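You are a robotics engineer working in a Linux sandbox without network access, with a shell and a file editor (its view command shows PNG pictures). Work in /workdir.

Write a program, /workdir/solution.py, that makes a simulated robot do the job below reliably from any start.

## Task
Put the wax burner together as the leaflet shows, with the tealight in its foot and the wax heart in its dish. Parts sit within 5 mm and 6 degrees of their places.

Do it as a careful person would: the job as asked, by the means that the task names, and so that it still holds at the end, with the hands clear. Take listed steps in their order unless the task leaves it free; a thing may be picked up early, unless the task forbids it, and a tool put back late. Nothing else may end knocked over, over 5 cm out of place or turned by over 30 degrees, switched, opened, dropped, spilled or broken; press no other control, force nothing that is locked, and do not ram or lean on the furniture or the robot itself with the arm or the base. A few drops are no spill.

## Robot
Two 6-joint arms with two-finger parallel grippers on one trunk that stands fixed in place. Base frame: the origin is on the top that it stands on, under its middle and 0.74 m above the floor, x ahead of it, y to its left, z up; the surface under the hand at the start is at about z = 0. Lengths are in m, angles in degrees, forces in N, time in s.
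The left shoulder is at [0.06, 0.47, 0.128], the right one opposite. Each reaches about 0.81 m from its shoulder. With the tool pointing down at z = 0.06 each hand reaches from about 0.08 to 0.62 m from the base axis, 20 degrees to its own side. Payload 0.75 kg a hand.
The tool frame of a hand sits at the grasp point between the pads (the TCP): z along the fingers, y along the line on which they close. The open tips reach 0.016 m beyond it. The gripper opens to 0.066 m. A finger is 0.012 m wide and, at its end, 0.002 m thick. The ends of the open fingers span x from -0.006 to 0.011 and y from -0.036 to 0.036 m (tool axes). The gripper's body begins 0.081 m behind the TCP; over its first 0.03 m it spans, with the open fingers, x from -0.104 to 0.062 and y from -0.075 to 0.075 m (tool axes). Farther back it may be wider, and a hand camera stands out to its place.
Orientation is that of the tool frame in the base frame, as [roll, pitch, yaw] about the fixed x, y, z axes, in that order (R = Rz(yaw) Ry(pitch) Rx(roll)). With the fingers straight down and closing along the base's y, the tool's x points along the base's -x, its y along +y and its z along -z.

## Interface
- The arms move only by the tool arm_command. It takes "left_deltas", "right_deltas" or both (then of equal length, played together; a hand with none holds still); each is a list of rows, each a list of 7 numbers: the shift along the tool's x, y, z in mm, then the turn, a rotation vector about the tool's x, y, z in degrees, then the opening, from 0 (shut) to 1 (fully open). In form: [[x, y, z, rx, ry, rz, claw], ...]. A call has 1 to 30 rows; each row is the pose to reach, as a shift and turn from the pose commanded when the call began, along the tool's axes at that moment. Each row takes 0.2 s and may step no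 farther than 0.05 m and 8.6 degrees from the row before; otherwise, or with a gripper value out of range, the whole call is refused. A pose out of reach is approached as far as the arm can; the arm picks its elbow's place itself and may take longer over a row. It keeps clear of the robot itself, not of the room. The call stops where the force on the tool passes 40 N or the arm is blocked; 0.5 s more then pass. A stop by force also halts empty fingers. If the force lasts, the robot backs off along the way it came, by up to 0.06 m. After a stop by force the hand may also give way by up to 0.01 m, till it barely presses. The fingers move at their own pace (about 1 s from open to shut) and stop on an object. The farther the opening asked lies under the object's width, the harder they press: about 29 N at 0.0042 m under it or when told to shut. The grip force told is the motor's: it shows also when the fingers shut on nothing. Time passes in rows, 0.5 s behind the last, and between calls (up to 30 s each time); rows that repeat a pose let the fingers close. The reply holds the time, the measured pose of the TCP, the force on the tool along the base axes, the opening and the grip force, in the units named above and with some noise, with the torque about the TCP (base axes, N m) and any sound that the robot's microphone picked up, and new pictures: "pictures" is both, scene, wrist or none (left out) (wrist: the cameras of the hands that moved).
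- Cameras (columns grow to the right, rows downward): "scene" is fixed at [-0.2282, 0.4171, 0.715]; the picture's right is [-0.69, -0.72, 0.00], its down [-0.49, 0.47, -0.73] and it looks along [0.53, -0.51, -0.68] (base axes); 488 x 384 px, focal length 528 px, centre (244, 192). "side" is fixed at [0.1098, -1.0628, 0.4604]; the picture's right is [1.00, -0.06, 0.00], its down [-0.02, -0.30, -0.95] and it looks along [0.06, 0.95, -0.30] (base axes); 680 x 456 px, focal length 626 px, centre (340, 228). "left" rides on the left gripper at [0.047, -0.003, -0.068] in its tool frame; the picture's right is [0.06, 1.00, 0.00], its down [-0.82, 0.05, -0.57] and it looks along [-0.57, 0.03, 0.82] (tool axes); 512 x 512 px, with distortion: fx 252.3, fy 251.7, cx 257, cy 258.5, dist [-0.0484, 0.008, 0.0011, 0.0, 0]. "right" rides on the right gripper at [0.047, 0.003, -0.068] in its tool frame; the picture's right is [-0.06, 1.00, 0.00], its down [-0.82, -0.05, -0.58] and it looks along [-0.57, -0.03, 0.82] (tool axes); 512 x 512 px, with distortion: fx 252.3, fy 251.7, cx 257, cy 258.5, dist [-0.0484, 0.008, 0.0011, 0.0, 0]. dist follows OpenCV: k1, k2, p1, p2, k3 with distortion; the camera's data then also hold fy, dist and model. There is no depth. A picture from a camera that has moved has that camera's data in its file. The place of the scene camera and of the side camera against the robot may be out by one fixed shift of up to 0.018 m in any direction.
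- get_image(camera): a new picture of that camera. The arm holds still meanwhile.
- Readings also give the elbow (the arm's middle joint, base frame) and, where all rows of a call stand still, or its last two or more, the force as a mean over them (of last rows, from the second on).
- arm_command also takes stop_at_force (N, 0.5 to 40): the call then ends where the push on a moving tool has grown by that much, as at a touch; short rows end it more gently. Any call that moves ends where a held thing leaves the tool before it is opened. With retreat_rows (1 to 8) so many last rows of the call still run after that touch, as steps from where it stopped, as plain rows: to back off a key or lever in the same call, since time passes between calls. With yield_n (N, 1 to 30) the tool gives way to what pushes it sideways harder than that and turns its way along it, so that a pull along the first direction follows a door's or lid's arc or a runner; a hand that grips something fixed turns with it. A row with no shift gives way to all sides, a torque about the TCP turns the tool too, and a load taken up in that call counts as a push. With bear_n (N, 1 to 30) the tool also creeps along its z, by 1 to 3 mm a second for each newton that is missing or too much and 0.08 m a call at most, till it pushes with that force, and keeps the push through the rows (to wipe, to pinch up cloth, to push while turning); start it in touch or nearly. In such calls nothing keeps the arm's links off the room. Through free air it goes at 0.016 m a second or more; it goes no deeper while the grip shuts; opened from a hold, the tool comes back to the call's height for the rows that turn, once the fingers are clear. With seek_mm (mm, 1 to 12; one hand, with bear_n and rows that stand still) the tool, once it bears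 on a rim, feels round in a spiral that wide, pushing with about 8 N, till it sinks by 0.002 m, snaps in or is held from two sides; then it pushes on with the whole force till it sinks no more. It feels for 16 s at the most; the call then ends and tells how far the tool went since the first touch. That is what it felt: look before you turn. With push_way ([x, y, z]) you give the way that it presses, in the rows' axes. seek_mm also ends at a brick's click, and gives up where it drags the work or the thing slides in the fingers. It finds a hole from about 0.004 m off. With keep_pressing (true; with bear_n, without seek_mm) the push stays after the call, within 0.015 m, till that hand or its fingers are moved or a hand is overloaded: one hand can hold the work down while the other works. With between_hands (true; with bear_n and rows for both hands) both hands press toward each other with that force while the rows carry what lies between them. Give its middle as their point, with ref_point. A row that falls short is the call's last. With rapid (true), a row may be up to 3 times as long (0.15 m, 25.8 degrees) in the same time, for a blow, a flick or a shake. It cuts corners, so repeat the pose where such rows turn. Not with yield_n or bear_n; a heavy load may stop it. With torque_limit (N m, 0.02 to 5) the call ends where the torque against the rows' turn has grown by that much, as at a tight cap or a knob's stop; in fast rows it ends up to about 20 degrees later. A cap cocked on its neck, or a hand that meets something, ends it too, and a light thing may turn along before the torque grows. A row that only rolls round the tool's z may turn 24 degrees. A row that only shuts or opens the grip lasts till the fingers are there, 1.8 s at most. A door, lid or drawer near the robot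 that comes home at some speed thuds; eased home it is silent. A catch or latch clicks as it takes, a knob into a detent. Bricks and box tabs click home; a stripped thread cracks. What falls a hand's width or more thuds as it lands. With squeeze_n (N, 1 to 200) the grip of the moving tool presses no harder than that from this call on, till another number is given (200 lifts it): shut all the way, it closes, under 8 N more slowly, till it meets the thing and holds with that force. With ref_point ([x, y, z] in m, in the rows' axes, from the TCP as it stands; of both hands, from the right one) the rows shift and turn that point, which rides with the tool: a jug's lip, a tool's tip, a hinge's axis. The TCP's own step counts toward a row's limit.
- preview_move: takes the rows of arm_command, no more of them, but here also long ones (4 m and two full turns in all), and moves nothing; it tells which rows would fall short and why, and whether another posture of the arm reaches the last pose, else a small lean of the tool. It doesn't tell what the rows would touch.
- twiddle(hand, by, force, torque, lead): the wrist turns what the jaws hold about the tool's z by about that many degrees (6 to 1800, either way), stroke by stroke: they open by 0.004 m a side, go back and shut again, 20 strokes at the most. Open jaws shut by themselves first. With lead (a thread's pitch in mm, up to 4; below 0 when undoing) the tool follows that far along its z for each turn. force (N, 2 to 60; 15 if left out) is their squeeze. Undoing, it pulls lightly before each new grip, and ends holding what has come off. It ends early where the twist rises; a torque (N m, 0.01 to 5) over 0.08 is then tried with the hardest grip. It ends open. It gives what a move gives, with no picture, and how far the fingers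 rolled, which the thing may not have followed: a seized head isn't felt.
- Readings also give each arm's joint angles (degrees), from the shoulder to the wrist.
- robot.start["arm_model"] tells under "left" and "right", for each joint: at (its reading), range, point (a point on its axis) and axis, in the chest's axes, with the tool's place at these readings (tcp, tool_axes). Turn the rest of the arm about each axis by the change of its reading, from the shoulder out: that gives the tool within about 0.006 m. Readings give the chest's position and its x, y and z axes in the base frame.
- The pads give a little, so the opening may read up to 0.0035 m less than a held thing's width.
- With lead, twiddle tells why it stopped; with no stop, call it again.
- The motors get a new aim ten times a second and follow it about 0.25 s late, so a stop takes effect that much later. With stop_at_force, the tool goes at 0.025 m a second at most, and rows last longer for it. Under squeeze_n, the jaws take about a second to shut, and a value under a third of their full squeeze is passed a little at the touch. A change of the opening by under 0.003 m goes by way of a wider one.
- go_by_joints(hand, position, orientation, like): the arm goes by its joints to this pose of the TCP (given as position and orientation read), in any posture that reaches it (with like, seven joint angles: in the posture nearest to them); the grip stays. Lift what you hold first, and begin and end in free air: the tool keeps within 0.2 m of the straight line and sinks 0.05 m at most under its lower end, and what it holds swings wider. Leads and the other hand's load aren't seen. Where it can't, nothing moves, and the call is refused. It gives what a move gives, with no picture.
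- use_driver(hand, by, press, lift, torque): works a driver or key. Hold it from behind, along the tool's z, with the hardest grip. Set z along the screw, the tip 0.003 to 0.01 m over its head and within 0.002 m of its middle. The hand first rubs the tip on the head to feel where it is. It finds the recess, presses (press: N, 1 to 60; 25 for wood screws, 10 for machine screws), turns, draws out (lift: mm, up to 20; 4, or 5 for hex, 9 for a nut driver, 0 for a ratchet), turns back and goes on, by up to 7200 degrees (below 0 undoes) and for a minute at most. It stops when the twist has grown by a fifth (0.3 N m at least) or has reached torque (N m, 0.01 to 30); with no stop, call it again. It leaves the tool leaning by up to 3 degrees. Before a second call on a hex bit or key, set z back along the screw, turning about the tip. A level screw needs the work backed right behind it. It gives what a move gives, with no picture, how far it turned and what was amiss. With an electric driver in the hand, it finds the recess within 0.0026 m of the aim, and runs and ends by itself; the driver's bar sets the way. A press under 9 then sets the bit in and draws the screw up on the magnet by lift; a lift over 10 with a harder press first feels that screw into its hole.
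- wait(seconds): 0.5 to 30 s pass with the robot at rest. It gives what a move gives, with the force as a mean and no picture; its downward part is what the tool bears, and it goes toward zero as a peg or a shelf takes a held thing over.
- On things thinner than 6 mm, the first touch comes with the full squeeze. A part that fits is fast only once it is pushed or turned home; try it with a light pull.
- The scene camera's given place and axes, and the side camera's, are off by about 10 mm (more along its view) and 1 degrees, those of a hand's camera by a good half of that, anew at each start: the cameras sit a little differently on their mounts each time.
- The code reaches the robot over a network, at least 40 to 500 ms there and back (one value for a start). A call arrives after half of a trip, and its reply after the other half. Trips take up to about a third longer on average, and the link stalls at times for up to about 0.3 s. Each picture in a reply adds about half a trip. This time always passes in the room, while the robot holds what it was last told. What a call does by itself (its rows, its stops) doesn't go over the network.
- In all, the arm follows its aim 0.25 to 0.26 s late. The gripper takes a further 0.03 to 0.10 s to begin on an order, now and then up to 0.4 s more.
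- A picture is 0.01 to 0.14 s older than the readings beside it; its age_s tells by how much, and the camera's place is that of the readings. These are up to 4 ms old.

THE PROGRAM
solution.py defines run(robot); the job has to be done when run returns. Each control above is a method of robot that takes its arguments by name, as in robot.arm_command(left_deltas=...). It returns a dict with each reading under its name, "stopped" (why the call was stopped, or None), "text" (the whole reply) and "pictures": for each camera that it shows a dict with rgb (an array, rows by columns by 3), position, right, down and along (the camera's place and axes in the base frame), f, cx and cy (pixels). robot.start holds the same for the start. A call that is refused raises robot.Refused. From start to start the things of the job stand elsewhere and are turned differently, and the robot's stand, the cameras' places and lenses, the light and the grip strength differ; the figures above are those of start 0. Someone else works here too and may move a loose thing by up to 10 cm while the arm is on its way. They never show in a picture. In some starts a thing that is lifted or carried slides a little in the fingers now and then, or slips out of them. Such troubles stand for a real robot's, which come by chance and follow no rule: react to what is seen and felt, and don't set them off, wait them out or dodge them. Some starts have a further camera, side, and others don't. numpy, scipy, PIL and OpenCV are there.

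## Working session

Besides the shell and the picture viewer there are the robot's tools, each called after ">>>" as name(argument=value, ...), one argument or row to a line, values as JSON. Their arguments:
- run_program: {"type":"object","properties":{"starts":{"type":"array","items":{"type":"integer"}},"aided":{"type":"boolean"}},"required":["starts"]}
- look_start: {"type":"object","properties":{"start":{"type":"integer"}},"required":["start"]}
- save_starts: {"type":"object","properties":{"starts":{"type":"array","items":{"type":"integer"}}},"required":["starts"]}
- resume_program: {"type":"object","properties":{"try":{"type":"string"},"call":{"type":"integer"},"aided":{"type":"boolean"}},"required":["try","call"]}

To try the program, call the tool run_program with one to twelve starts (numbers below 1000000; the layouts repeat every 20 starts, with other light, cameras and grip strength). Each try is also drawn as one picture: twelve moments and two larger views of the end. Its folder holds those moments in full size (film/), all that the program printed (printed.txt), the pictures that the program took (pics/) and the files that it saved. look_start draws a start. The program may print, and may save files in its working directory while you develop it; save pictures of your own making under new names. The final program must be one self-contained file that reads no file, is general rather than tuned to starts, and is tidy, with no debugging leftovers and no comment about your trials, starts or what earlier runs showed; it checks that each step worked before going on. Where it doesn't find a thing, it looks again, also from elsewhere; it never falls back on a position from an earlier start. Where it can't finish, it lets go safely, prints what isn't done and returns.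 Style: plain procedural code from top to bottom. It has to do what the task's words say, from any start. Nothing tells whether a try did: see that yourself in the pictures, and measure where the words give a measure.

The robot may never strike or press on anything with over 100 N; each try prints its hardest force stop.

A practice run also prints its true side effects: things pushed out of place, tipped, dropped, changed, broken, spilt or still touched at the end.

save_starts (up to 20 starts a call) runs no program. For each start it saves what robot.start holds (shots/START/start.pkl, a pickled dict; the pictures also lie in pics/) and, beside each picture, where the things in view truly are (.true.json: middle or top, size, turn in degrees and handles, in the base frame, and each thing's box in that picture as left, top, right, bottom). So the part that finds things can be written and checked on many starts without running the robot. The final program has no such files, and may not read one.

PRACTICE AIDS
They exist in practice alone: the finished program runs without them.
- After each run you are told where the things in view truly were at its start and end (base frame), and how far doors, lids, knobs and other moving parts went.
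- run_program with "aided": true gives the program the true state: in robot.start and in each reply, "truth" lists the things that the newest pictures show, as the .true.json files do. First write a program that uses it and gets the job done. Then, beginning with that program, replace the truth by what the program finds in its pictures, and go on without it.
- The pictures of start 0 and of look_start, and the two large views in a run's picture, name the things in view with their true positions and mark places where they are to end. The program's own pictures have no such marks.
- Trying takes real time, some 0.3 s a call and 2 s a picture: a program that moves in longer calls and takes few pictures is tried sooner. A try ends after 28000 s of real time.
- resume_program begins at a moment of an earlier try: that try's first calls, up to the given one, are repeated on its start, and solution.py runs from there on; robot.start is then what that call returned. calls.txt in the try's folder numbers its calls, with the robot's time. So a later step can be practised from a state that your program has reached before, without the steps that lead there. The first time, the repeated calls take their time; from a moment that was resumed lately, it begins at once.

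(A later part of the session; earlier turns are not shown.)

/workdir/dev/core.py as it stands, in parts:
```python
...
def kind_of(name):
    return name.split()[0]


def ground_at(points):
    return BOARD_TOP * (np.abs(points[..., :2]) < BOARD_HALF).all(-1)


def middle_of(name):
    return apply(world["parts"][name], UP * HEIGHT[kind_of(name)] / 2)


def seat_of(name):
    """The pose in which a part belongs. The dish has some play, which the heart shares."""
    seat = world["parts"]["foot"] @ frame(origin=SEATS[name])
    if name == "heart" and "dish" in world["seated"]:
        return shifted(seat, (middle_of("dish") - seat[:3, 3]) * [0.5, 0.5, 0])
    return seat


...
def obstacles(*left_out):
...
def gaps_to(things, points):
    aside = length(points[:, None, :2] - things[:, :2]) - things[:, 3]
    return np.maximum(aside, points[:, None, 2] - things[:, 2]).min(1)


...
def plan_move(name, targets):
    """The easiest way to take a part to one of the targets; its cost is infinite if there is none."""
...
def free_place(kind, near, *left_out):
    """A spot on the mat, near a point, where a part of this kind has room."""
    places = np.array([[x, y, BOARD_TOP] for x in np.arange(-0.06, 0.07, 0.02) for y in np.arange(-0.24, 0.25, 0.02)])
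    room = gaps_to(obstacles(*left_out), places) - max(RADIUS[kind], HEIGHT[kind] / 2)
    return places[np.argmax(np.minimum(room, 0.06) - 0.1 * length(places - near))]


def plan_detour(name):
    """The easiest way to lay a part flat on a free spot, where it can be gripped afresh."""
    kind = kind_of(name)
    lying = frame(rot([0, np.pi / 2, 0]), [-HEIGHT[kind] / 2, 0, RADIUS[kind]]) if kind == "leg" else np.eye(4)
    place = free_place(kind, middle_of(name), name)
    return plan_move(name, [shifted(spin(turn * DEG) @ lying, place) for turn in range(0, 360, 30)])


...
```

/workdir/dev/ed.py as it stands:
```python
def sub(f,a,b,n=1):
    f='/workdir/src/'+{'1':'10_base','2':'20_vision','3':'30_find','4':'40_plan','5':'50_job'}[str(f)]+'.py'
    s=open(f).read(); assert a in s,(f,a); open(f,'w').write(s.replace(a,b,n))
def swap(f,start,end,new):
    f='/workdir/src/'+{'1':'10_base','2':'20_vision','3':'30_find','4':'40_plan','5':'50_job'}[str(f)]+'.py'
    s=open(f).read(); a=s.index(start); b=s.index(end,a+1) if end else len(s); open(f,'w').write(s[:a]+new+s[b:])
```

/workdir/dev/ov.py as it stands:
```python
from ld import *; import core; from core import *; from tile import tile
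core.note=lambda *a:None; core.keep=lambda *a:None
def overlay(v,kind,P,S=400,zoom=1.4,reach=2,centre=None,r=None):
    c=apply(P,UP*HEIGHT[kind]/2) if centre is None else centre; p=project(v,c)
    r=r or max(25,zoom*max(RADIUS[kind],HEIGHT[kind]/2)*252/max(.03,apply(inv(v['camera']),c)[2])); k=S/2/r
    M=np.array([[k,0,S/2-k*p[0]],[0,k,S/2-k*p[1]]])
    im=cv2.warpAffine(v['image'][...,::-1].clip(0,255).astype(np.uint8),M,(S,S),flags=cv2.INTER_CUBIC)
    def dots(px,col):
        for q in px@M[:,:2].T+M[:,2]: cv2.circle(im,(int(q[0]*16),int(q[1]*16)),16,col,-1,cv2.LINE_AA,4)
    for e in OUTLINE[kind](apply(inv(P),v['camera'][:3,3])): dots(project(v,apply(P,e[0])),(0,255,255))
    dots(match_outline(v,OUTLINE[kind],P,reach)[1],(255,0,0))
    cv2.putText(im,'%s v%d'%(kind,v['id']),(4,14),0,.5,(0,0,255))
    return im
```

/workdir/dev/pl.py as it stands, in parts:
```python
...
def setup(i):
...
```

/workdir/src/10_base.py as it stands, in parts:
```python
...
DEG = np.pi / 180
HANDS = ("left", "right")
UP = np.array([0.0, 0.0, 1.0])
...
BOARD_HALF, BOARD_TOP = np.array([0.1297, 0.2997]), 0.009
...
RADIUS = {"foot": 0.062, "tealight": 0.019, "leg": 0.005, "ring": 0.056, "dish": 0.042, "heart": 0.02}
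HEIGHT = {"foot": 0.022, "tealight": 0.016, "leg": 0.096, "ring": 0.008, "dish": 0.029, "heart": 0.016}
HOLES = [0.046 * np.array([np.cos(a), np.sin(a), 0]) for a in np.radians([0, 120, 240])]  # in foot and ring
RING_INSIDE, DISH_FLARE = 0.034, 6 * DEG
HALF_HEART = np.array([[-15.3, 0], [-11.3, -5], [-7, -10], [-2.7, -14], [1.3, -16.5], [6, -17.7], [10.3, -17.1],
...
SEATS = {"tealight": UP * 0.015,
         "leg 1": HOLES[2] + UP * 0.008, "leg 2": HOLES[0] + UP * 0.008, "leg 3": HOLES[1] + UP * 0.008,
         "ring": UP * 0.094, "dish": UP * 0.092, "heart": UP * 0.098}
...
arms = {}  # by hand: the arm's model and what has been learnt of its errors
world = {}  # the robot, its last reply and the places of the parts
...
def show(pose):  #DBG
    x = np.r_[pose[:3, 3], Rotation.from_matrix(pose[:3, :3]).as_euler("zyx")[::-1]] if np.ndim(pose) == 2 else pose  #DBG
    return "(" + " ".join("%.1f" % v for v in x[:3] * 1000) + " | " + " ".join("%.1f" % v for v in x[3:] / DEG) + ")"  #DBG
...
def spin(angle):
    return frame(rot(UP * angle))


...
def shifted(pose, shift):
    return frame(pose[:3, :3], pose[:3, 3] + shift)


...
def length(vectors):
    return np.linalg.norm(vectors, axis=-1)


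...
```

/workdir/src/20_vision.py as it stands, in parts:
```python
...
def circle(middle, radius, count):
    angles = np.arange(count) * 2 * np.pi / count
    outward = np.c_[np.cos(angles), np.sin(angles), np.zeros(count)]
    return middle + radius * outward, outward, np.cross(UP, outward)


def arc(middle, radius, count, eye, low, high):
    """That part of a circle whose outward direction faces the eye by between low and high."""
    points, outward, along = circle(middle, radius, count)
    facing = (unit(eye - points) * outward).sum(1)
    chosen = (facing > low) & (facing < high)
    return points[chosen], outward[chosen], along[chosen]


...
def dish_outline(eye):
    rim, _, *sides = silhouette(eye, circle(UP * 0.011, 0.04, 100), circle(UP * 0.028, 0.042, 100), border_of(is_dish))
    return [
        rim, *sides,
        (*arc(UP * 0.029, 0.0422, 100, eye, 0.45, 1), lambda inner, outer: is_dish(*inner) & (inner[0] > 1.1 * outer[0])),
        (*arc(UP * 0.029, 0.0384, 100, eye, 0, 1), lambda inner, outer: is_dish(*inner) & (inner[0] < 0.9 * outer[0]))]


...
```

```bash
cd /workdir && cat src/40_plan.py
```

```text
# ---------------------------------------------------------------- room to move
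# Hands and loads are sets of balls (x, y, z, radius); what stands about is a set of
# upright cylinders (x, y, top, radius).

def hand_balls(opening):
    fingers = [*finger_balls(1, opening), *finger_balls(-1, opening)]
    rail = [[x, y, -0.1, 0.03] for x in (-0.02, 0.02) for y in (-0.056, -0.028, 0, 0.028, 0.056)]
    bracket = [[x, y, -0.1, 0.03] for x in (-0.055, -0.088) for y in (-0.015, 0.015)]
    return np.array(fingers + rail + bracket + [[0.05, 0, -0.075, 0.03], [0, 0, -0.15, 0.06], [0, 0, -0.2, 0.06]])


def part_balls(kind):
    if kind == "leg":
        return np.array([[0, 0, z, RADIUS[kind]] for z in np.linspace(0.005, 0.091, 12)])
    points = np.vstack([circle(UP * z, share * RADIUS[kind], 16)[0] for z in (0, HEIGHT[kind]) for share in (0.6, 1)])
    return np.c_[points, np.zeros(len(points))]


def carried(pose, balls):
    return np.c_[apply(pose, balls[:, :3]), balls[:, 3]]


def obstacles(*left_out):
    things = [[*apply(arms["left"]["base"], [x, 0, top]), radius] for x, top, radius in POST]
    things += [[*holder[:2], HOLDER_TOP, HOLDER_RADIUS] for holder in HOLDERS]
    things += [[*rest[:2], REST_TOP, REST_RADIUS] for rest in RESTS]
    for name, pose in world["parts"].items():
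        kind = kind_of(name)
        if name in left_out:
            continue
        if kind in ("ring", "dish"):
            radius = 0.011 if kind == "ring" else 0.002
            points = circle(UP * HEIGHT[kind], RADIUS[kind] - radius, 36)[0]
        else:
            radius = RADIUS[kind]
            points = np.linspace(0 * UP, UP * HEIGHT[kind], 10 if kind == "leg" else 2)
        things += [[x, y, z + radius * np.sin(tilt_of(pose)), radius] for x, y, z in apply(pose, points)]
    return np.array(things)


def gaps_to(things, points):
    aside = length(points[:, None, :2] - things[:, :2]) - things[:, 3]
    return np.maximum(aside, points[:, None, 2] - things[:, 2]).min(1)


def clearance(balls, things, other_hand=None):
    """The least gap between the balls and the table, the leaflet, the things and the other hand."""
    x, y, z, radius = balls.T
    gaps = [gaps_to(things, balls), z - ground_at(balls),
            np.max([(LEAFLET_EDGE - x) * np.cos(LEAFLET_LEAN) + z * np.sin(LEAFLET_LEAN), abs(y) - 0.29, z - 0.27], 0)]
    if other_hand is not None:
        gaps.append((length(balls[:, None, :3] - other_hand[:, :3]) - other_hand[:, 3]).min(1) - 0.015)
    return (np.min(gaps, 0) - radius).min()


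def balls_of(hand):
    return carried(tool_pose(hand), hand_balls(opening_of(hand)))


def strain(hand, joints):
    """How awkward a posture is; infinite if it is out of reach or leans back to the wall."""
    _, shoulder, elbow, roll, pitch, twist = joints / DEG
    lean = rot(UP * joints[0]) @ rot([0, joints[1] - 11 * DEG, 0]) @ [0.3, 0, 0]
    back = apply(arms[hand]["base"], arms[hand]["shoulder"] + lean)
    if not (-112 < shoulder < -14 and 28 < elbow < 150 and abs(roll) < 100 and 18 < pitch < 120
            and abs(twist) < 160 and abs(back[1]) < WALL):
        return np.inf
    return ((max(0, 55 - elbow) / 20) ** 2 + (max(0, -85 - shoulder) / 20) ** 2 + (roll / 60) ** 2
            + (max(0, abs(pitch - 72) - 32) / 15) ** 2 + (twist / 130) ** 2)


def within_reach(hand, pose):
    """The pose, drawn toward or away from the shoulder as far as the arm needs."""
    outward = unit((pose[:3, 3] - shoulder_of(hand)) * [1, 1, 0])
    poses = (shifted(pose, outward * step) for step in sorted(np.arange(-0.15, 0.15, 0.01), key=abs))
    return next((p for p in poses if strain(hand, joints_for(hand, p)) < np.inf), pose)


def travel(hand, goal, load=np.zeros((0, 4))):
    """Goes up, across and down to the goal, as low as leaves the hand and its load good room."""
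    start, things, neighbour = tool_pose(hand), obstacles(), balls_of(other(hand))
    balls, routes = np.vstack([hand_balls(opening_of(hand)), load]), []
    for height in np.arange(min(start[2, 3], goal[2, 3]), 0.3, 0.015):
        ends = [within_reach(hand, shifted(pose, UP * max(0, height - pose[2, 3]))) for pose in (start, goal)]
        way = way_through(hand, joints_for(hand, ends[0]), ends[1:], 0.015)
        poses = [true_pose(arms[hand], joints, arms[hand]["errors"]) for joints in way]
        if any(strain(hand, joints) == np.inf for joints in way):
            poses = [within_reach(hand, pose) for pose in poses]
            ends[1:1] = poses[2:-2:3]
        routes.append((min(clearance(carried(pose, balls), things, neighbour) for pose in poses), ends))
        if routes[-1][0] > 0.014:
            break
    note(" travel", hand, "height", height * 1000, "gap", max(r[0] for r in routes) * 1000)  #DBG
    stops = max(routes, key=lambda route: round(route[0], 3))[1]
    stops = [stop for stop in stops if min(length(stop[:3, 3] - end[:3, 3]) for end in (start, goal)) > 0.002]
    move(hand, *stops, goal, speed=0.1 if len(load) else 0.15)


def park(hand):
    parked = lookout_pose(hand, PARKED)
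    if length(step_between(tool_pose(hand), parked)[:3]) > 0.03:
        travel(hand, parked)


def viewpoint(hand, neighbour, name, target, elevation, swing, distance, unlike=0 * UP):
    """A free tool pose, with its cost, whose camera sees a part at the target from about this elevation,
    side (in degrees) and distance. It keeps clear of the neighbour's balls and of one line of sight."""
    things, balls = obstacles(), hand_balls(FULL_OPENING)
    neighbour = np.vstack([neighbour, neighbour - [0, 0, 0.035, 0]])
    in_burner = length((target - middle_of("foot"))[:2]) < 0.03
    screens = obstacles(name, *world["seated"] * int(in_burner))
    screens = screens[screens[:, 2] > 0.06]
    beyond = 0.11 if kind_of(name) == "leg" else -0.02  # a leg doesn't show against another one
    away, options = target - shoulder_of(hand), []
    for rise, turn, farther in np.mgrid[-30:31:10, -60:61:10, 0:0.21:0.03].reshape(3, -1).T:
        pose = pointing(np.arctan2(away[1], away[0]) + (swing + turn) * DEG, (68 - elevation - rise) * DEG, target)
        sight = pose[:3, :3] @ rot([0, -22 * DEG, 0]) @ UP
        pose = shifted(pose, -sight * (distance + farther)) @ frame(origin=-arms[hand]["mount"][:3, 3])
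        free = gaps_to(screens, target + np.outer(np.linspace(-distance, beyond, 40), sight)).min()
        cost = (rise / 15) ** 2 + (turn / 30) ** 2 + farther / 0.04 + strain(hand, joints_for(hand, pose))
        options.append((cost + np.clip((0.02 - free) / 0.002, 0, 8) + 30 * max(0, 0.5 - length(sight - unlike)), pose))
    for cost, pose in sorted(options, key=lambda option: option[0]):
        if cost < np.inf and clearance(carried(pose, balls), things, neighbour) > 0.016:
            return cost, pose
    return np.inf, lookout_pose(hand, PARKED)


# ---------------------------------------------------------------- grips

def grips(kind):
    """Ways to hold a part: the tool's pose in the part's frame, the width held, and a cost."""
    for tilt in np.radians([-30, -15, 0, 10, 20, 30, 40, 50] + [-58, 60, 68] * (kind == "leg")):
        cost = ((tilt / DEG - 5) / 30) ** 2
        dip = 0.006 * abs(np.sin(tilt))  # a tilted finger reaches lower with its corner
        if kind == "tealight":
            sites = [(0, 0, UP * (0.0115 + dip / 2), 0.038, 0)]
        elif kind == "leg":
            sites = [(0, 0, UP * z, 0.01, extra) for z, extra in ((0.058, 0), (0.074, 0.7))]
        elif kind == "dish":
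            sites = [(0, side * DISH_FLARE, [0, side * 0.0392, 0.021], 0.004, 0) for side in (1, -1)]
        elif kind == "ring":
            sites = [(angle + side * np.pi / 2, 0, rot(UP * angle) @ [0.045, 0, z], 0.022, extra + 2 * np.sin(1.5 * angle))
                     for angle in np.radians(np.arange(0, 120, 15)) for side in (1, -1)
                     for z, extra in ((0.003, 0), (0.0065 + dip, 3))]
        else:
            sites = [((heading + half) * DEG, 0, [x, y, 0.0105 + dip / 2], width, 0) for half in (0, 180)
                     for heading, x, y, width in ((0, 0.006, 0, 0.0355), (-48, 0.002, 0.004, 0.032), (48, 0.002, -0.004, 0.032))]
        for heading, lean, place, width, extra in sites:
            pose = frame(rot([-lean, 0, 0]), place) @ pointing(heading, tilt, 0 * UP) @ frame(origin=-PAD)
            yield pose, width, cost + extra


def raised(pose, distance):
    """The tool drawn back from a grip, halfway between along its fingers and straight up."""
    return shifted(pose, unit(UP - pose[:3, 2]) * distance)


def best_turn(hand, kind, pose, grip, balls, things):
    """Of the turns that leave a part looking the same, the one at which the grip is easiest: cost and pose."""
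    options = []
    for turn in np.arange(0, 359 * DEG, PERIOD.get(kind, 15 * DEG)):
        tool = pose @ spin(turn) @ grip
        options.append((strain(hand, joints_for(hand, tool)), tool, pose @ spin(turn)))
    best = np.inf, None
    for cost, tool, turned in sorted(options, key=lambda option: option[0]):
        if cost < best[0] and strain(hand, joints_for(hand, shifted(tool, UP * 0.04))) < np.inf:
            gap = min(clearance(carried(raised(tool, distance), balls), things) for distance in (0, 0.025, 0.05))
            cost += (max(0, 0.007 - gap) / 0.005) ** 2 if gap > -0.003 else np.inf
            best = min(best, (cost, turned), key=lambda option: option[0])
    return best


def plan_move(name, targets):
    """The easiest way to take a part to one of the targets; its cost is infinite if there is none."""
    kind, things, best = kind_of(name), obstacles(name), {"cost": np.inf}
    # How much wider than the part the fingers open. There is little room for them inside the dish.
    before, after = (0.008 if kind == "heart" and middle_of(name)[2] > 0.06 else 0.02), (0.005 if kind == "heart" else 0.012)
    for grip, width, cost in sorted(grips(kind), key=lambda option: option[2]):
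        for hand in HANDS if cost < best["cost"] else ():
            taking, source = best_turn(hand, kind, world["parts"][name], grip, hand_balls(width + before), things)
            for target in targets if cost + taking < best["cost"] else ():
                putting, turned = best_turn(hand, kind, target, grip, hand_balls(width + after), things)
                if cost + taking + putting < best["cost"]:
                    best = {"name": name, "cost": cost + taking + putting, "hand": hand, "grip": grip, "source": source,
                            "target": turned, "width": width, "before": width + before, "after": width + after}
    if best["cost"] < np.inf: note("PLAN", name, best["hand"], best["cost"], "grip", show(best["grip"]), "take", show(best["source"] @ best["grip"]), "put", show(best["target"] @ best["grip"]))  #DBG
    return best


def free_place(kind, near, *left_out):
    """A spot on the mat, near a point, where a part of this kind has room."""
    places = np.array([[x, y, BOARD_TOP] for x in np.arange(-0.06, 0.07, 0.02) for y in np.arange(-0.24, 0.25, 0.02)])
    room = gaps_to(obstacles(*left_out), places) - max(RADIUS[kind], HEIGHT[kind] / 2)
    return places[np.argmax(np.minimum(room, 0.06) - 0.1 * length(places - near))]


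def plan_detour(name):
    """The easiest way to lay a part flat on a free spot, where it can be gripped afresh."""
    kind = kind_of(name)
    lying = frame(rot([0, np.pi / 2, 0]), [-HEIGHT[kind] / 2, 0, RADIUS[kind]]) if kind == "leg" else np.eye(4)
    place = free_place(kind, middle_of(name), name)
    return plan_move(name, [shifted(spin(turn * DEG) @ lying, place) for turn in range(0, 360, 30)])
```

```bash
cd /workdir && cat src/50_job.py
```

```text
# ---------------------------------------------------------------- looking at the parts

def get_ready():
    """Ties both arms to the kit and notes where the parts lie; False if the kit isn't found."""
    for hand in HANDS:
        move(hand, shifted(tool_pose(hand), UP * max(0.0, 0.19 - tool_pose(hand)[2, 3])), lookout_pose(hand, PARKED))
        take_command(hand)
    views = []
    for hand in HANDS:
        if not locate_kit(hand):
            return False
        for lookout in LOOKOUTS[4:0:-1]:
            move(hand, within_reach(hand, lookout_pose(hand, lookout)))
            views.append(look(hand, kit_outline))
        move(hand, lookout_pose(hand, PARKED))
    world["parts"]["foot"] = frame(origin=UP * BOARD_TOP)
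    for index, holder in enumerate(HOLDERS):
        world["parts"]["leg %d" % (index + 1)] = frame(origin=holder + UP * 0.01)
    for name in ("ring", "dish", "heart", "tealight"):
        pose, score = max((spot(name, view) for view in views), key=lambda fit: fit[1])
        note("spotted", name, score, pose is not None and show(pose))  #DBG
        if score > 0.5:
            world["parts"][name] = pose
    return True


def view_of(name, *aim):
    """A view, as viewpoint takes it, from the hand that gets it best, with the other one out of the way."""
    options = {hand: viewpoint(hand, carried(lookout_pose(other(hand), PARKED), hand_balls(FULL_OPENING)), name, *aim)
               for hand in HANDS}
    hand = min(HANDS, key=lambda side: options[side][0] + 6 * length(step_between(tool_pose(side), options[side][1])[:3]))
    note(" viewpoint", hand, [round(o[0], 1) for o in options.values()])  #DBG
    park(other(hand))
    travel(hand, options[hand][1])
    set_opening(hand, FULL_OPENING)
    return look(hand)


def inspect(name):
    """Measures a part from two sides where it is thought to be; False if it isn't there."""
    kind, target = kind_of(name), middle_of(name)
    first, second = (42, 42) if kind == "leg" else (55, 75)
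    views = [view_of(name, target, first, 25, 0.17)]
    views.append(view_of(name, target, second, -20, 0.17, unit(target - views[0]["camera"][:3, 3])))
    if length(target - middle_of("foot")) < 0.12:
        follow_burner(views, world["parts"]["foot"])
    pose, score = fit_part(kind, world["parts"][name], views, spread(0.008, 10))
    note("INSPECT", name, show(pose), score)  #DBG
    keep("fit", (name, "inspect", pose, score, views))  #DBG
    if score > 0.55:
        world["parts"][name] = pose
    return score > 0.55


def find(name):
    """Looks for a part where it was last, and then all over the table, from two sides."""
    if name in world["parts"] and inspect(name):
        return True
    last = world["parts"].pop(name, np.eye(4))[:3, 3] * [1, 1, 0]
    places = [last] + [np.array([x, y, 0]) for x in (-0.17, 0.07) for y in (-0.32, -0.11, 0.11, 0.32)]
    for swing in (-20, 30):
        for place in sorted(places, key=lambda place: length(place - last)):
            view = view_of(name, place, 70, swing, 0.27)
            pose, score = spot(name, view)
            note("SEARCH", name, place * 1000, score, pose is not None and show(pose))  #DBG
            if pose is not None: keep("fit", (name, "search", pose, score, [view]))  #DBG
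            if score > 0.45:
                world["parts"][name] = pose
                if inspect(name):
                    return True
                del world["parts"][name]
    return False


def is_seated(name):
    shift, tilt, turn = miss_of(name, world["parts"][name])
    if length(shift) < 0.03: note("SEATED?", name, shift * 1000, tilt / DEG, turn / DEG)  #DBG
    lean = 7.5 if name in ("tealight", "heart") else 4  # the tilt of a small part is less certain
    return length(shift) < 0.004 and tilt < lean * DEG and abs(turn) < 4.5 * DEG


# ---------------------------------------------------------------- moving the parts

def is_held(plan):
    return abs(opening_of(plan["hand"]) - plan["width"]) < min(0.006, 0.7 * plan["width"])


def let_go(plan):
    """Opens the hand and draws it back, and notes the part as lying where it was held."""
    hand = plan["hand"]
    world["parts"][plan["name"]], world["load"] = tool_pose(hand) @ plan["held"], None
    set_opening(hand, plan["after"])
    move(hand, raised(tool_pose(hand), 0.06), speed=0.05)


def pick_up(plan):
    """Steers the hand onto a part by its camera, grips and lifts it; False if it was gone or isn't held."""
    name, hand, grip, source = plan["name"], plan["hand"], plan["grip"], plan["source"]
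    kind, pose = kind_of(name), source
    park(other(hand))
    travel(hand, raised(pose @ grip, 0.065 if kind == "leg" else 0.045))
    set_opening(hand, plan["before"])
    for distance in (0.02, 0, 0, 0, 0, None):
        view = look(hand)
        guess = shifted(source, (pose[:3, 3] - source[:3, 3]) * [1, 1, 0])
        pose, score = fit_part(kind, guess, [view], spread(np.array([0.002, 0.002, 0.0005]), 0.4), (12, 7, 4, 2))
        miss = apply(inv(pose @ grip), tool_pose(hand)[:3, 3])
        note("  approach", show(pose), score, "miss", miss * 1000)  #DBG
        keep("fit", (name, "approach", pose, score, [view]))  #DBG
        if score < 0.35 or distance is None or length(miss / [0.002, 0.002, 0.0017]) < 1:
            break
        move(hand, raised(pose @ grip, max(distance, 0.012)), raised(pose @ grip, distance), speed=0.04)
    if score >= 0.35 and length(miss) < 0.005:
        set_opening(hand, 0, SQUEEZE)
    if arms[hand]["opening"] > 0 or not is_held(plan):
        set_opening(hand, plan["before"])
        move(hand, raised(tool_pose(hand), 0.05), speed=0.05)
        return False
    del world["parts"][name]
    world["load"], plan["held"] = plan, shifted(inv(grip), -miss * [1, 0, 1])
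    move(hand, shifted(tool_pose(hand), UP * 0.03), speed=0.04)
    return True


def watch(plan):
    """Measures the burner and the held part with both cameras; gives the part's pose, or None if it isn't seen."""
    name, kind, hand = plan["name"], kind_of(plan["name"]), plan["hand"]
    views = [look(hand), look(other(hand))]
    follow_burner(views, world["parts"]["foot"])
    if kind == "heart":
        views.pop()  # the fingers hide it from the side
    pose, score = fit_held(kind, tool_pose(hand), plan["held"], views)
    shift, tilt, turn = miss_of(name, pose); note("  WATCH", name, shift * 1000, tilt / DEG, turn / DEG, "score", score, "slid", show(step_between(tool_pose(hand) @ plan["held"], pose)), "w", opening_of(hand) * 1000)  #DBG
    keep("fit", (name, "watch", pose, score, views))  #DBG
    if not is_held(plan):
        raise InterruptedError("the part has left the fingers")
    return pose if score > 0.33 else None


def put_in(plan):
    """Lowers the held part into its seat, aims again where it lands on the rim, and lets go."""
    name, kind, hand = plan["name"], kind_of(plan["name"]), plan["hand"]
    depth, turned = DEPTH[kind], inv(seat_of(name)) @ plan["target"]
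    load = carried(plan["held"], part_balls(kind))
    travel(hand, shifted(plan["target"], UP * (depth + 0.018)) @ inv(plan["held"]), load)
    travel(other(hand), viewpoint(other(hand), balls_of(hand), name, plan["target"][:3, 3] + UP * depth, 30, 0, 0.2)[1])
    set_opening(other(hand), FULL_OPENING)
    bias, margin = np.zeros(3), min(depth, 0.012)
    for tries in range(7):
        pose = watch(plan)
        if pose is None:
            return
        plan["held"] = inv(tool_pose(hand)) @ pose
        goal = shifted(seat_of(name) @ turned, -bias) @ inv(plan["held"])
        gap = clearance(carried(goal, hand_balls(plan["width"])), obstacles(), balls_of(other(hand)))
        if gap < -0.006 or strain(hand, joints_for(hand, goal)) == np.inf:
            note("  UNFIT", gap * 1000)  #DBG
            return
        move(hand, shifted(goal, UP * (depth + 0.008)), speed=0.04)
        move(hand, shifted(goal, UP * 0.4 * (margin - 0.007)), speed=0.02, touching=True)
        pose = watch(plan)
        felt, _, turn = miss_of(name, tool_pose(hand) @ plan["held"])
        seen, tilt, _ = (felt, 0, 0) if pose is None else miss_of(name, pose)
        inside = max(seen[2] + 0.7 * RADIUS[kind] * tilt, felt[2]) < 0.68 * margin
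        play = 0.0016 + 0.0003 * tries if kind in ("dish", "heart") else 0.005
        note("  PECK", name, tries, inside, "felt", felt * 1000, "gap", gap * 1000)  #DBG
        if inside and length(felt[:2]) < play and abs(turn) < 3 * DEG:
            let_go(plan)
            world["parts"][name] = shifted(seat_of(name) @ turned, felt * [1, 1, 0])
            return
        bias[:2] += np.clip(0.5 * felt[:2], -0.001, 0.001)
        move(hand, shifted(tool_pose(hand), UP * max(0.008, depth + 0.01 - felt[2])), speed=0.04)


def set_down(plan, target):
    """Lowers the held part onto the mat over the target's place, turned like the target, and lets go."""
    hand, load = plan["hand"], carried(plan["held"], part_balls(kind_of(plan["name"])))
    goal = target @ inv(plan["held"])
    balls = carried(goal, np.vstack([load, hand_balls(plan["width"])]))
    goal = shifted(goal, UP * (BOARD_TOP + 0.001 - (balls[:, 2] - balls[:, 3]).min()))
    park(other(hand))
    travel(hand, shifted(goal, UP * 0.025), load)
    move(hand, goal, speed=0.02, touching=True)
    let_go(plan)


def free_hands():
    """Brings a stopped arm back under command, notes where a lost part fell, and lays down a held one."""
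    plan = world["load"]
    if plan and not is_held(plan):
        let_go(plan)
        pose = world["parts"][plan["name"]]
        shift = miss_of(plan["name"], pose)[0]
        pose[2, 3] = pose[2, 3] - shift[2] if length(shift[:2]) < 0.01 else ground_at(pose[:3, 3])
    for hand, arm in arms.items():
        if arm["stopped"]:
            move(hand, raised(tool_pose(hand), 0.03), speed=0.05, touching=True)
            take_command(hand)
            arm["stopped"] = False
    if world["load"]:
        pose = tool_pose(plan["hand"]) @ plan["held"]
        set_down(plan, frame(pose[:3, :3], free_place(kind_of(plan["name"]), plan["source"][:3, 3])))


# ---------------------------------------------------------------- the job

def bring(name):
    """Takes a part to its seat, or first to a free place if no good grip serves at both ends."""
    plan = direct = plan_move(name, [seat_of(name)])
    if direct["cost"] > 6:
        detour = plan_detour(name)
        if detour["cost"] + (100 if name in world["regripped"] else 3) < direct["cost"]:
            plan = detour
    if plan["cost"] < np.inf and pick_up(plan):
        if plan is direct:
            put_in(plan)
        else:
            set_down(plan, plan["target"])
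            world["regripped"].append(name)


def fit_in(name):
    """Brings a part to its seat, again if need be, until it is seen to sit there."""
    for attempts_left in reversed(range(ATTEMPTS)):
        with suppress(InterruptedError, world["robot"].Refused):
            free_hands()
            if not find(name):
                return False
            if is_seated(name):
                return True
            if attempts_left:
                bring(name)
    return False


def withdraw():
    """Ends with both hands empty and away from the burner."""
    for _ in range(ATTEMPTS):
        with suppress(InterruptedError, world["robot"].Refused):
            free_hands()
            for hand in HANDS:
                park(hand)
            return


def run(robot):
    world.update(robot=robot, reply=robot.start, parts={}, seated=[], regripped=[], load=None)
    if resumed(): return finish_job()  #DBG
    truths(robot.start)  #DBG
    for hand in HANDS:
        set_up_arm(hand)
    if get_ready():
        finish_job()


def finish_job():
    for name in SEATS:
        if name in world["seated"]: continue  #DBG
        checkpoint(name)  #DBG
        if not fit_in(name):
            break
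        world["seated"].append(name)
    withdraw()
    print("Not done:", [name for name in SEATS if name not in world["seated"]])
    note("END", world["seated"], world["reply"]["clock"])  #DBG
def checkpoint(name):  #DBG
    note("CHECKPOINT", name, world["reply"]["clock"]); keep("checkpoint", (name, arms, world))  #DBG
def resumed():  #DBG
    if "STATE" in globals():  #DBG
        a, w = pickle.loads(bytes.fromhex(STATE)); arms.update(a); world.update(w); return True  #DBG
class suppress(suppress):  #DBG
    def __exit__(self, kind, reason, trace):  #DBG
        if kind: note("STOP", kind.__name__, reason)  #DBG
        return super().__exit__(kind, reason, trace)  #DBG
```

```bash
cd /workdir/dev && cat ed.py && cat pl.py && cat lg.sh && cat build.py && ls ../runs | tail -20
```

```text
def sub(f,a,b,n=1):
    f='/workdir/src/'+{'1':'10_base','2':'20_vision','3':'30_find','4':'40_plan','5':'50_job'}[str(f)]+'.py'
    s=open(f).read(); assert a in s,(f,a); open(f,'w').write(s.replace(a,b,n))
def swap(f,start,end,new):
    f='/workdir/src/'+{'1':'10_base','2':'20_vision','3':'30_find','4':'40_plan','5':'50_job'}[str(f)]+'.py'
    s=open(f).read(); a=s.index(start); b=s.index(end,a+1) if end else len(s); open(f,'w').write(s[:a]+new+s[b:])
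from ov import *; from truth import truth; import time
N={'white tealight':'tealight','green wax dish':'dish','large pink wax heart':'heart','wooden ring':'ring','burner foot':'foot'}
def setup(i):
    world['reply']=pickle.load(open(f'/workdir/shots/{i}/start.pkl','rb'))
    T=truth(i); F=np.array([t for t in T if t['name']=='wooden ring'][0]['centre'])-[.05,.185,.027]
    for h in HANDS: set_up_arm(h); forget_errors(h,frame(origin=-F)); arms[h]['joints']=joints_for(h,lookout_pose(h,PARKED))
    world.update(seated=[],regripped=[],load=None)
    P=world['parts']={'foot':frame(origin=UP*.009),'ring':shifted(spin(30*DEG),[.05,.185,.023])}
    for k in range(3): P['leg %d'%(k+1)]=frame(origin=HOLDERS[k]+UP*.01)
    for t in T:
        k=N.get(t['name'])
        if k in('tealight','dish','heart'):
            c=np.array(t['centre'])-F; e=np.abs(c[:2])-BOARD_HALF; o=np.zeros(3); o[e.argmax()]=np.sign(c[e.argmax()])
            R=rot(np.cross(UP,o)*t['tilt']*DEG)@rot(UP*(t['yaw']+90)*DEG); P[k]=frame(R,c-R[:,2]*HEIGHT[k]/2)
    return P
def at(h,pose): arms[h]['joints']=joints_for(h,pose)
def cam(h,pose,t):
    d=t-(pose@arms[h]['mount'])[:3,3]; return '%d/%d/%d'%(np.arctan2(d[1],d[0])/DEG,np.arcsin(-unit(d)[2])/DEG,length(d)*100)
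if __name__=='__main__':
  for i in map(int,sys.argv[1:]) if sys.argv[1:] else range(20):
    P=setup(i); out=[]; t0=time.time()
    for n in SEATS:
        tg=seat_of(n); p=plan_move(n,[tg])
        if p['cost']>6:
            q=plan_detour(n); out.append('[%.1f via %.1f %s]'%(p['cost'],q['cost'],(q['target'][:2,3]*1000).round()))
            P[n]=q['target']; p=plan_move(n,[tg])
        h=p['hand']; at(h,shifted(p['target'],UP*(DEPTH[kind_of(n)]+.018))@p['grip']); del P[n]; t=tg[:3,3]+UP*DEPTH[kind_of(n)]
        out.append('%s:%s%.1f/%d<%s>'%(n[:3],h[0],p['cost'],180-tilt_of(p['grip'])/DEG+.5,cam(other(h),viewpoint(other(h),balls_of(h),n,t,30,0,.2)[1],t))); P[n]=tg; world['seated'].append(n); at(h,lookout_pose(h,PARKED))
    print(i,*out,'%.1fs'%(time.time()-t0))
#!/bin/bash
# lg.sh run [from-call] [to-call]
grep -v "  kit\|  move\| travel\| viewpoint\|  burner\|  grip.*-> .* 0\.[0-9]$\|KEYS\|mount\|gains\|spot kit" /workdir/runs/$1/log.txt | awk -v a=${2:-0} -v b=${3:-9999} '{n=substr($1,2)+0; if(n>=a&&n<=b)print}' | cut -c1-${W:-170}
import sys,glob
final='--final' in sys.argv
exp=[a for a in sys.argv[1:] if a.endswith('.py')]
s=''.join(open(f).read() for f in sorted(glob.glob('/workdir/src/*.py')))
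open('/workdir/dev/core.py','w').write(s)
if final: s=''.join(l for l in s.splitlines(True) if not l.rstrip().endswith('#DBG'))
if '--from' in sys.argv:  # --from run call
    sys.path.insert(0,'/workdir/dev'); from ld import *
    d,call=sys.argv[sys.argv.index('--from')+1:][:2]
    t=[t for c,n,t in load(d) if n=='checkpoint' and c==int(call)][0]
    s+='\nSTATE=%r\n'%pickle.dumps((t[1],t[2])).hex()
for e in exp: s+='\n\n'+open(e).read()
open('/workdir/solution.py','w').write(s.rstrip()+'\n')
compile(s,'solution.py','exec')
004_start2
005_start2
006_start0
007_start0
008_start1
008_start11
008_start13
008_start18
008_start3
008_start7
009_start11
010_start11
010_start4
011_start0
012_start0
012_start12
013_start1
013_start12
013_start4
013_start7
```

```bash
cd /workdir/dev && export OMP_NUM_THREADS=1 && python3 - <<'E'
from ed import *
sub(4,'''            sites = [(0, 0, UP * z, 0.01, extra) for z, extra in ((0.058, 0), (0.074, 0.7))]
''','''            cost += 4 * (-35 * DEG < tilt < 0)  # the camera would see the leg end-on
            sites = [(0, 0, UP * z, 0.01, extra) for z, extra in ((0.058, 0), (0.074, 0.7))]
''')
sub(4,'''            radius = 0.011 if kind == "ring" else 0.002
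            points = circle(UP * HEIGHT[kind], RADIUS[kind] - radius, 36)[0]
''','''            inner, outer = (RING_INSIDE, RADIUS[kind]) if kind == "ring" else (DISH_INSIDE, RADIUS[kind])
            radius = (outer + 0.012 * (name == "dish" and name in world["seated"]) - inner) / 2
            points = circle(UP * HEIGHT[kind], inner + radius, 36)[0]
''')
sub(1,"RING_INSIDE, DISH_FLARE = 0.034, 6 * DEG","RING_INSIDE, DISH_INSIDE, DISH_FLARE = 0.034, 0.0384, 6 * DEG")
sub(2,"(*arc(UP * 0.029, 0.0384, 100","(*arc(UP * 0.029, DISH_INSIDE, 100")
E
python3 build.py && (python3 pl.py 0 1 2 3 4 5 6 7 8 9 > ../tmp/a.txt & python3 pl.py 10 11 12 13 14 15 16 17 18 19 > ../tmp/b.txt; wait; cat ../tmp/a.txt ../tmp/b.txt | sed 's/<[^>]*>//g')
```

```text
0 tea:r2.6/10 leg:l0.0/0 leg:l0.0/0 leg:l0.2/0 rin:l0.1/0 dis:r0.4/6 hea:r1.9/20 1.8s
1 tea:l2.3/0 leg:l0.0/0 leg:l0.1/0 leg:l0.5/0 rin:l0.1/0 dis:r0.3/6 hea:r2.1/0 1.9s
2 tea:l2.3/0 leg:l0.0/0 leg:l0.4/0 leg:l1.3/0 rin:l0.1/0 dis:r0.6/12 hea:r3.3/20 2.4s
3 tea:r2.6/0 leg:l0.0/0 leg:l0.1/0 leg:l0.5/0 rin:l0.1/0 dis:r0.3/6 hea:r1.4/10 2.0s
4 tea:r2.3/0 leg:l0.0/10 leg:l0.0/10 leg:l0.0/0 rin:l0.2/10 dis:r0.2/6 [7.5 via 5.5 [  60. -140.]] hea:r1.8/0 2.4s
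5 tea:r2.4/0 leg:l0.0/0 leg:l0.1/0 leg:l0.5/0 rin:l0.1/0 dis:r0.3/6 hea:r1.3/10 2.4s
6 tea:l3.4/10 leg:l0.0/0 leg:l0.1/0 leg:l0.5/0 rin:l0.1/0 dis:r0.3/6 hea:r1.8/10 2.4s
7 tea:r3.8/15 leg:r0.1/10 leg:r0.6/20 leg:l0.0/10 rin:l0.7/20 dis:r0.2/6 hea:r1.3/0 2.2s
8 tea:r4.7/15 leg:l0.0/10 leg:l0.0/10 leg:l0.1/0 rin:l0.1/10 dis:r0.2/6 hea:r1.1/10 1.6s
9 tea:r2.3/0 leg:l0.0/10 leg:l0.0/10 leg:l0.0/0 rin:l0.2/10 dis:r0.2/6 [inf via 4.8 [ -60. -140.]] hea:r1.5/10 1.9s
10 tea:l2.7/10 leg:l0.0/0 leg:l0.4/0 leg:l1.3/0 rin:l0.1/0 dis:r0.7/12 hea:r2.3/20 2.3s
11 tea:l2.7/0 leg:l0.0/10 leg:l0.0/10 leg:l0.0/0 rin:l0.2/10 dis:r0.2/6 hea:r1.3/10 1.8s
12 tea:r2.3/0 leg:l0.0/10 leg:l0.0/10 leg:l0.0/0 rin:l0.2/10 dis:r0.2/6 hea:r1.5/0 1.8s
13 tea:l2.3/0 leg:l0.0/0 leg:l0.2/0 leg:l0.6/0 rin:l0.2/0 dis:r1.0/12 hea:l1.2/10 1.9s
14 tea:r2.7/10 leg:l0.0/10 leg:l0.0/10 leg:l0.0/0 rin:l0.2/10 dis:r0.5/12 hea:l4.8/30 1.9s
15 tea:r2.3/0 leg:l0.0/10 leg:l0.0/10 leg:l0.1/0 rin:l0.1/10 dis:r0.2/6 hea:r3.4/15 2.0s
16 tea:r2.6/10 leg:l0.0/0 leg:l0.0/0 leg:l0.2/0 rin:l0.1/0 dis:r0.4/6 [6.8 via 3.1 [  60. -140.]] hea:r1.8/10 2.7s
17 tea:l2.3/0 leg:l0.0/10 leg:l0.0/10 leg:l0.0/0 rin:l0.2/10 dis:r0.5/12 hea:r4.7/30 1.9s
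18 tea:r2.3/0 leg:r0.3/20 leg:r0.9/30 leg:l0.0/10 rin:l2.0/10 dis:r0.2/6 hea:r2.9/15 2.0sTraceback (most recent call last):
  File "/workdir/dev/pl.py", line 25, in <module>
    q=plan_detour(n); out.append('[%.1f via %.1f %s]'%(p['cost'],q['cost'],(q['target'][:2,3]*1000).round()))
                                                                            ~^^^^^^^^^^
KeyError: 'target'
```

```bash
cd /workdir/dev && export OMP_NUM_THREADS=1 && python3 - <<'E'
from pl import *
P=setup(19)
for k in P: print(k,show(P[k]))
for n in SEATS:
    tg=seat_of(n); p=plan_move(n,[tg]); print(n,p['cost'],p.get('hand'), p['cost']<1e9 and (show(p['grip']),show(p['source']@p['grip'])))
    if p['cost']>6:
        q=plan_detour(n); print('  detour',q['cost'],free_place(kind_of(n),middle_of(n),n))
    P[n]=tg; world['seated'].append(n)
print([show(arms[h]['base']) for h in HANDS])
E
```

```text
foot (0.0 0.0 9.0 | -0.0 0.0 0.0)
ring (50.0 185.0 23.0 | -0.0 0.0 30.0)
leg 1 (-70.0 130.0 10.0 | -0.0 0.0 0.0)
leg 2 (-70.0 185.0 10.0 | -0.0 0.0 0.0)
leg 3 (-70.0 240.0 10.0 | -0.0 0.0 0.0)
dish (35.0 -193.0 9.5 | -0.0 0.0 29.0)
heart (121.0 11.0 9.0 | -0.0 0.0 -92.0)
tealight (-131.2 -249.0 7.9 | -0.0 -28.0 -112.0)
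tealight 2.8146494864518865 right ('(3.0 0.0 22.5 | -180.0 0.0 180.0)', '(-144.4 -248.6 26.4 | 180.0 28.0 7.0)')
leg 1 0.046702562354488435 left ('(1.0 0.0 69.4 | -180.0 10.0 180.0)', '(-69.7 129.0 79.4 | 170.3 2.6 -104.8)')
leg 2 0.02995835439174864 left ('(1.0 0.0 69.4 | -180.0 10.0 180.0)', '(-69.5 184.1 79.4 | 171.3 5.0 -119.6)')
leg 3 0.030696919327458962 left ('(3.0 0.0 69.0 | -180.0 0.0 180.0)', '(-68.5 237.4 79.0 | 180.0 0.0 -120.0)')
ring 0.19199592185672715 left ('(45.0 -1.0 14.4 | 170.0 0.0 -90.0)', '(89.5 206.6 37.4 | 171.3 5.0 -119.6)')
dish 0.2257664286655114 right ('(3.0 -40.3 31.9 | -174.0 0.0 180.0)', '(57.2 -226.8 41.4 | -174.7 -2.9 151.1)')
heart 8.612944433081584 left ('(1.2 0.0 22.8 | -180.0 40.0 180.0)', '(121.0 9.8 31.8 | 140.0 -1.3 -88.5)')
  detour inf [ 0.06 -0.14  0.01]
['(-273.0 10.0 -0.0 | -0.0 0.0 0.0)', '(-273.0 10.0 -0.0 | -0.0 0.0 0.0)']
```

View /workdir/shots/19/pics/000_scene.png

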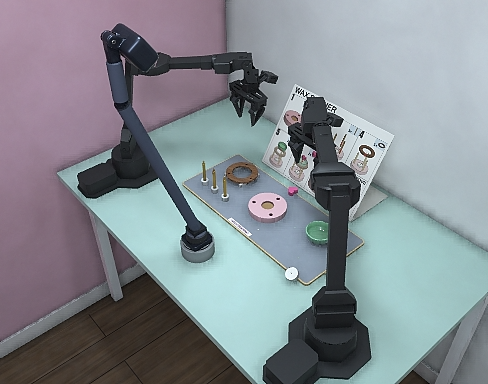

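```bash
cd /workdir/dev && export OMP_NUM_THREADS=1 && python3 - <<'E'
from ed import *
swap(4,"def free_place","def plan_detour",'''def free_place(kind, near, *left_out):
    """A spot on the mat or in front of the board, near a point, where a part of this kind has room."""
    places = np.array([[x, y, 0] for x in np.r_[-0.19, -0.06:0.07:0.02] for y in np.arange(-0.24, 0.25, 0.02)])
    places[:, 2] = ground_at(places)
    room = gaps_to(obstacles(*left_out), places) - max(RADIUS[kind], HEIGHT[kind] / 2)
    return places[np.argmax(np.minimum(room, 0.06) - 0.1 * length(places - near))]


''')
sub(4,'''    place = free_place(kind, middle_of(name), name)
    return plan_move(name, [shifted(spin(turn * DEG) @ lying, place) for turn in range(0, 360, 30)])
''','''    places = [free_place(kind, [0, y, 0], name) for y in (-0.13, 0.13)]
    return plan_move(name, [shifted(spin(turn * DEG) @ lying, place) for place in places for turn in range(0, 360, 30)])
''')
sub(5,"goal = shifted(goal, UP * (BOARD_TOP + 0.001 -","goal = shifted(goal, UP * (ground_at(target[:3, 3]) + 0.001 -")
sub(5,"Lowers the held part onto the mat over the target's place, turned like the target, and lets go.","Lowers the held part to the ground under the target, turned like the target, and lets go.")
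E
python3 build.py && python3 pl.py 4 9 16 19 | sed 's/<[^>]*>//g'
```

```text
4 tea:r2.3/0 leg:l0.0/10 leg:l0.0/10 leg:l0.0/0 rin:l0.2/10 dis:r0.2/6 [7.5 via 5.6 [ -20. -140.]] hea:r2.3/0 1.9s
9 tea:r2.3/0 leg:l0.0/10 leg:l0.0/10 leg:l0.0/0 rin:l0.2/10 dis:r0.2/6 [inf via 2.3 [-190.  140.]] hea:l1.0/10 1.9s
16 tea:r2.6/10 leg:l0.0/0 leg:l0.0/0 leg:l0.2/0 rin:l0.1/0 dis:r0.4/6 [6.8 via 2.3 [-190.  140.]] hea:l0.9/0 1.8s
19 tea:r2.8/0 leg:l0.0/10 leg:l0.0/10 leg:l0.0/0 rin:l0.2/10 dis:r0.2/6 [8.6 via 7.2 [-190.  140.]] hea:l1.0/10 2.0s
```

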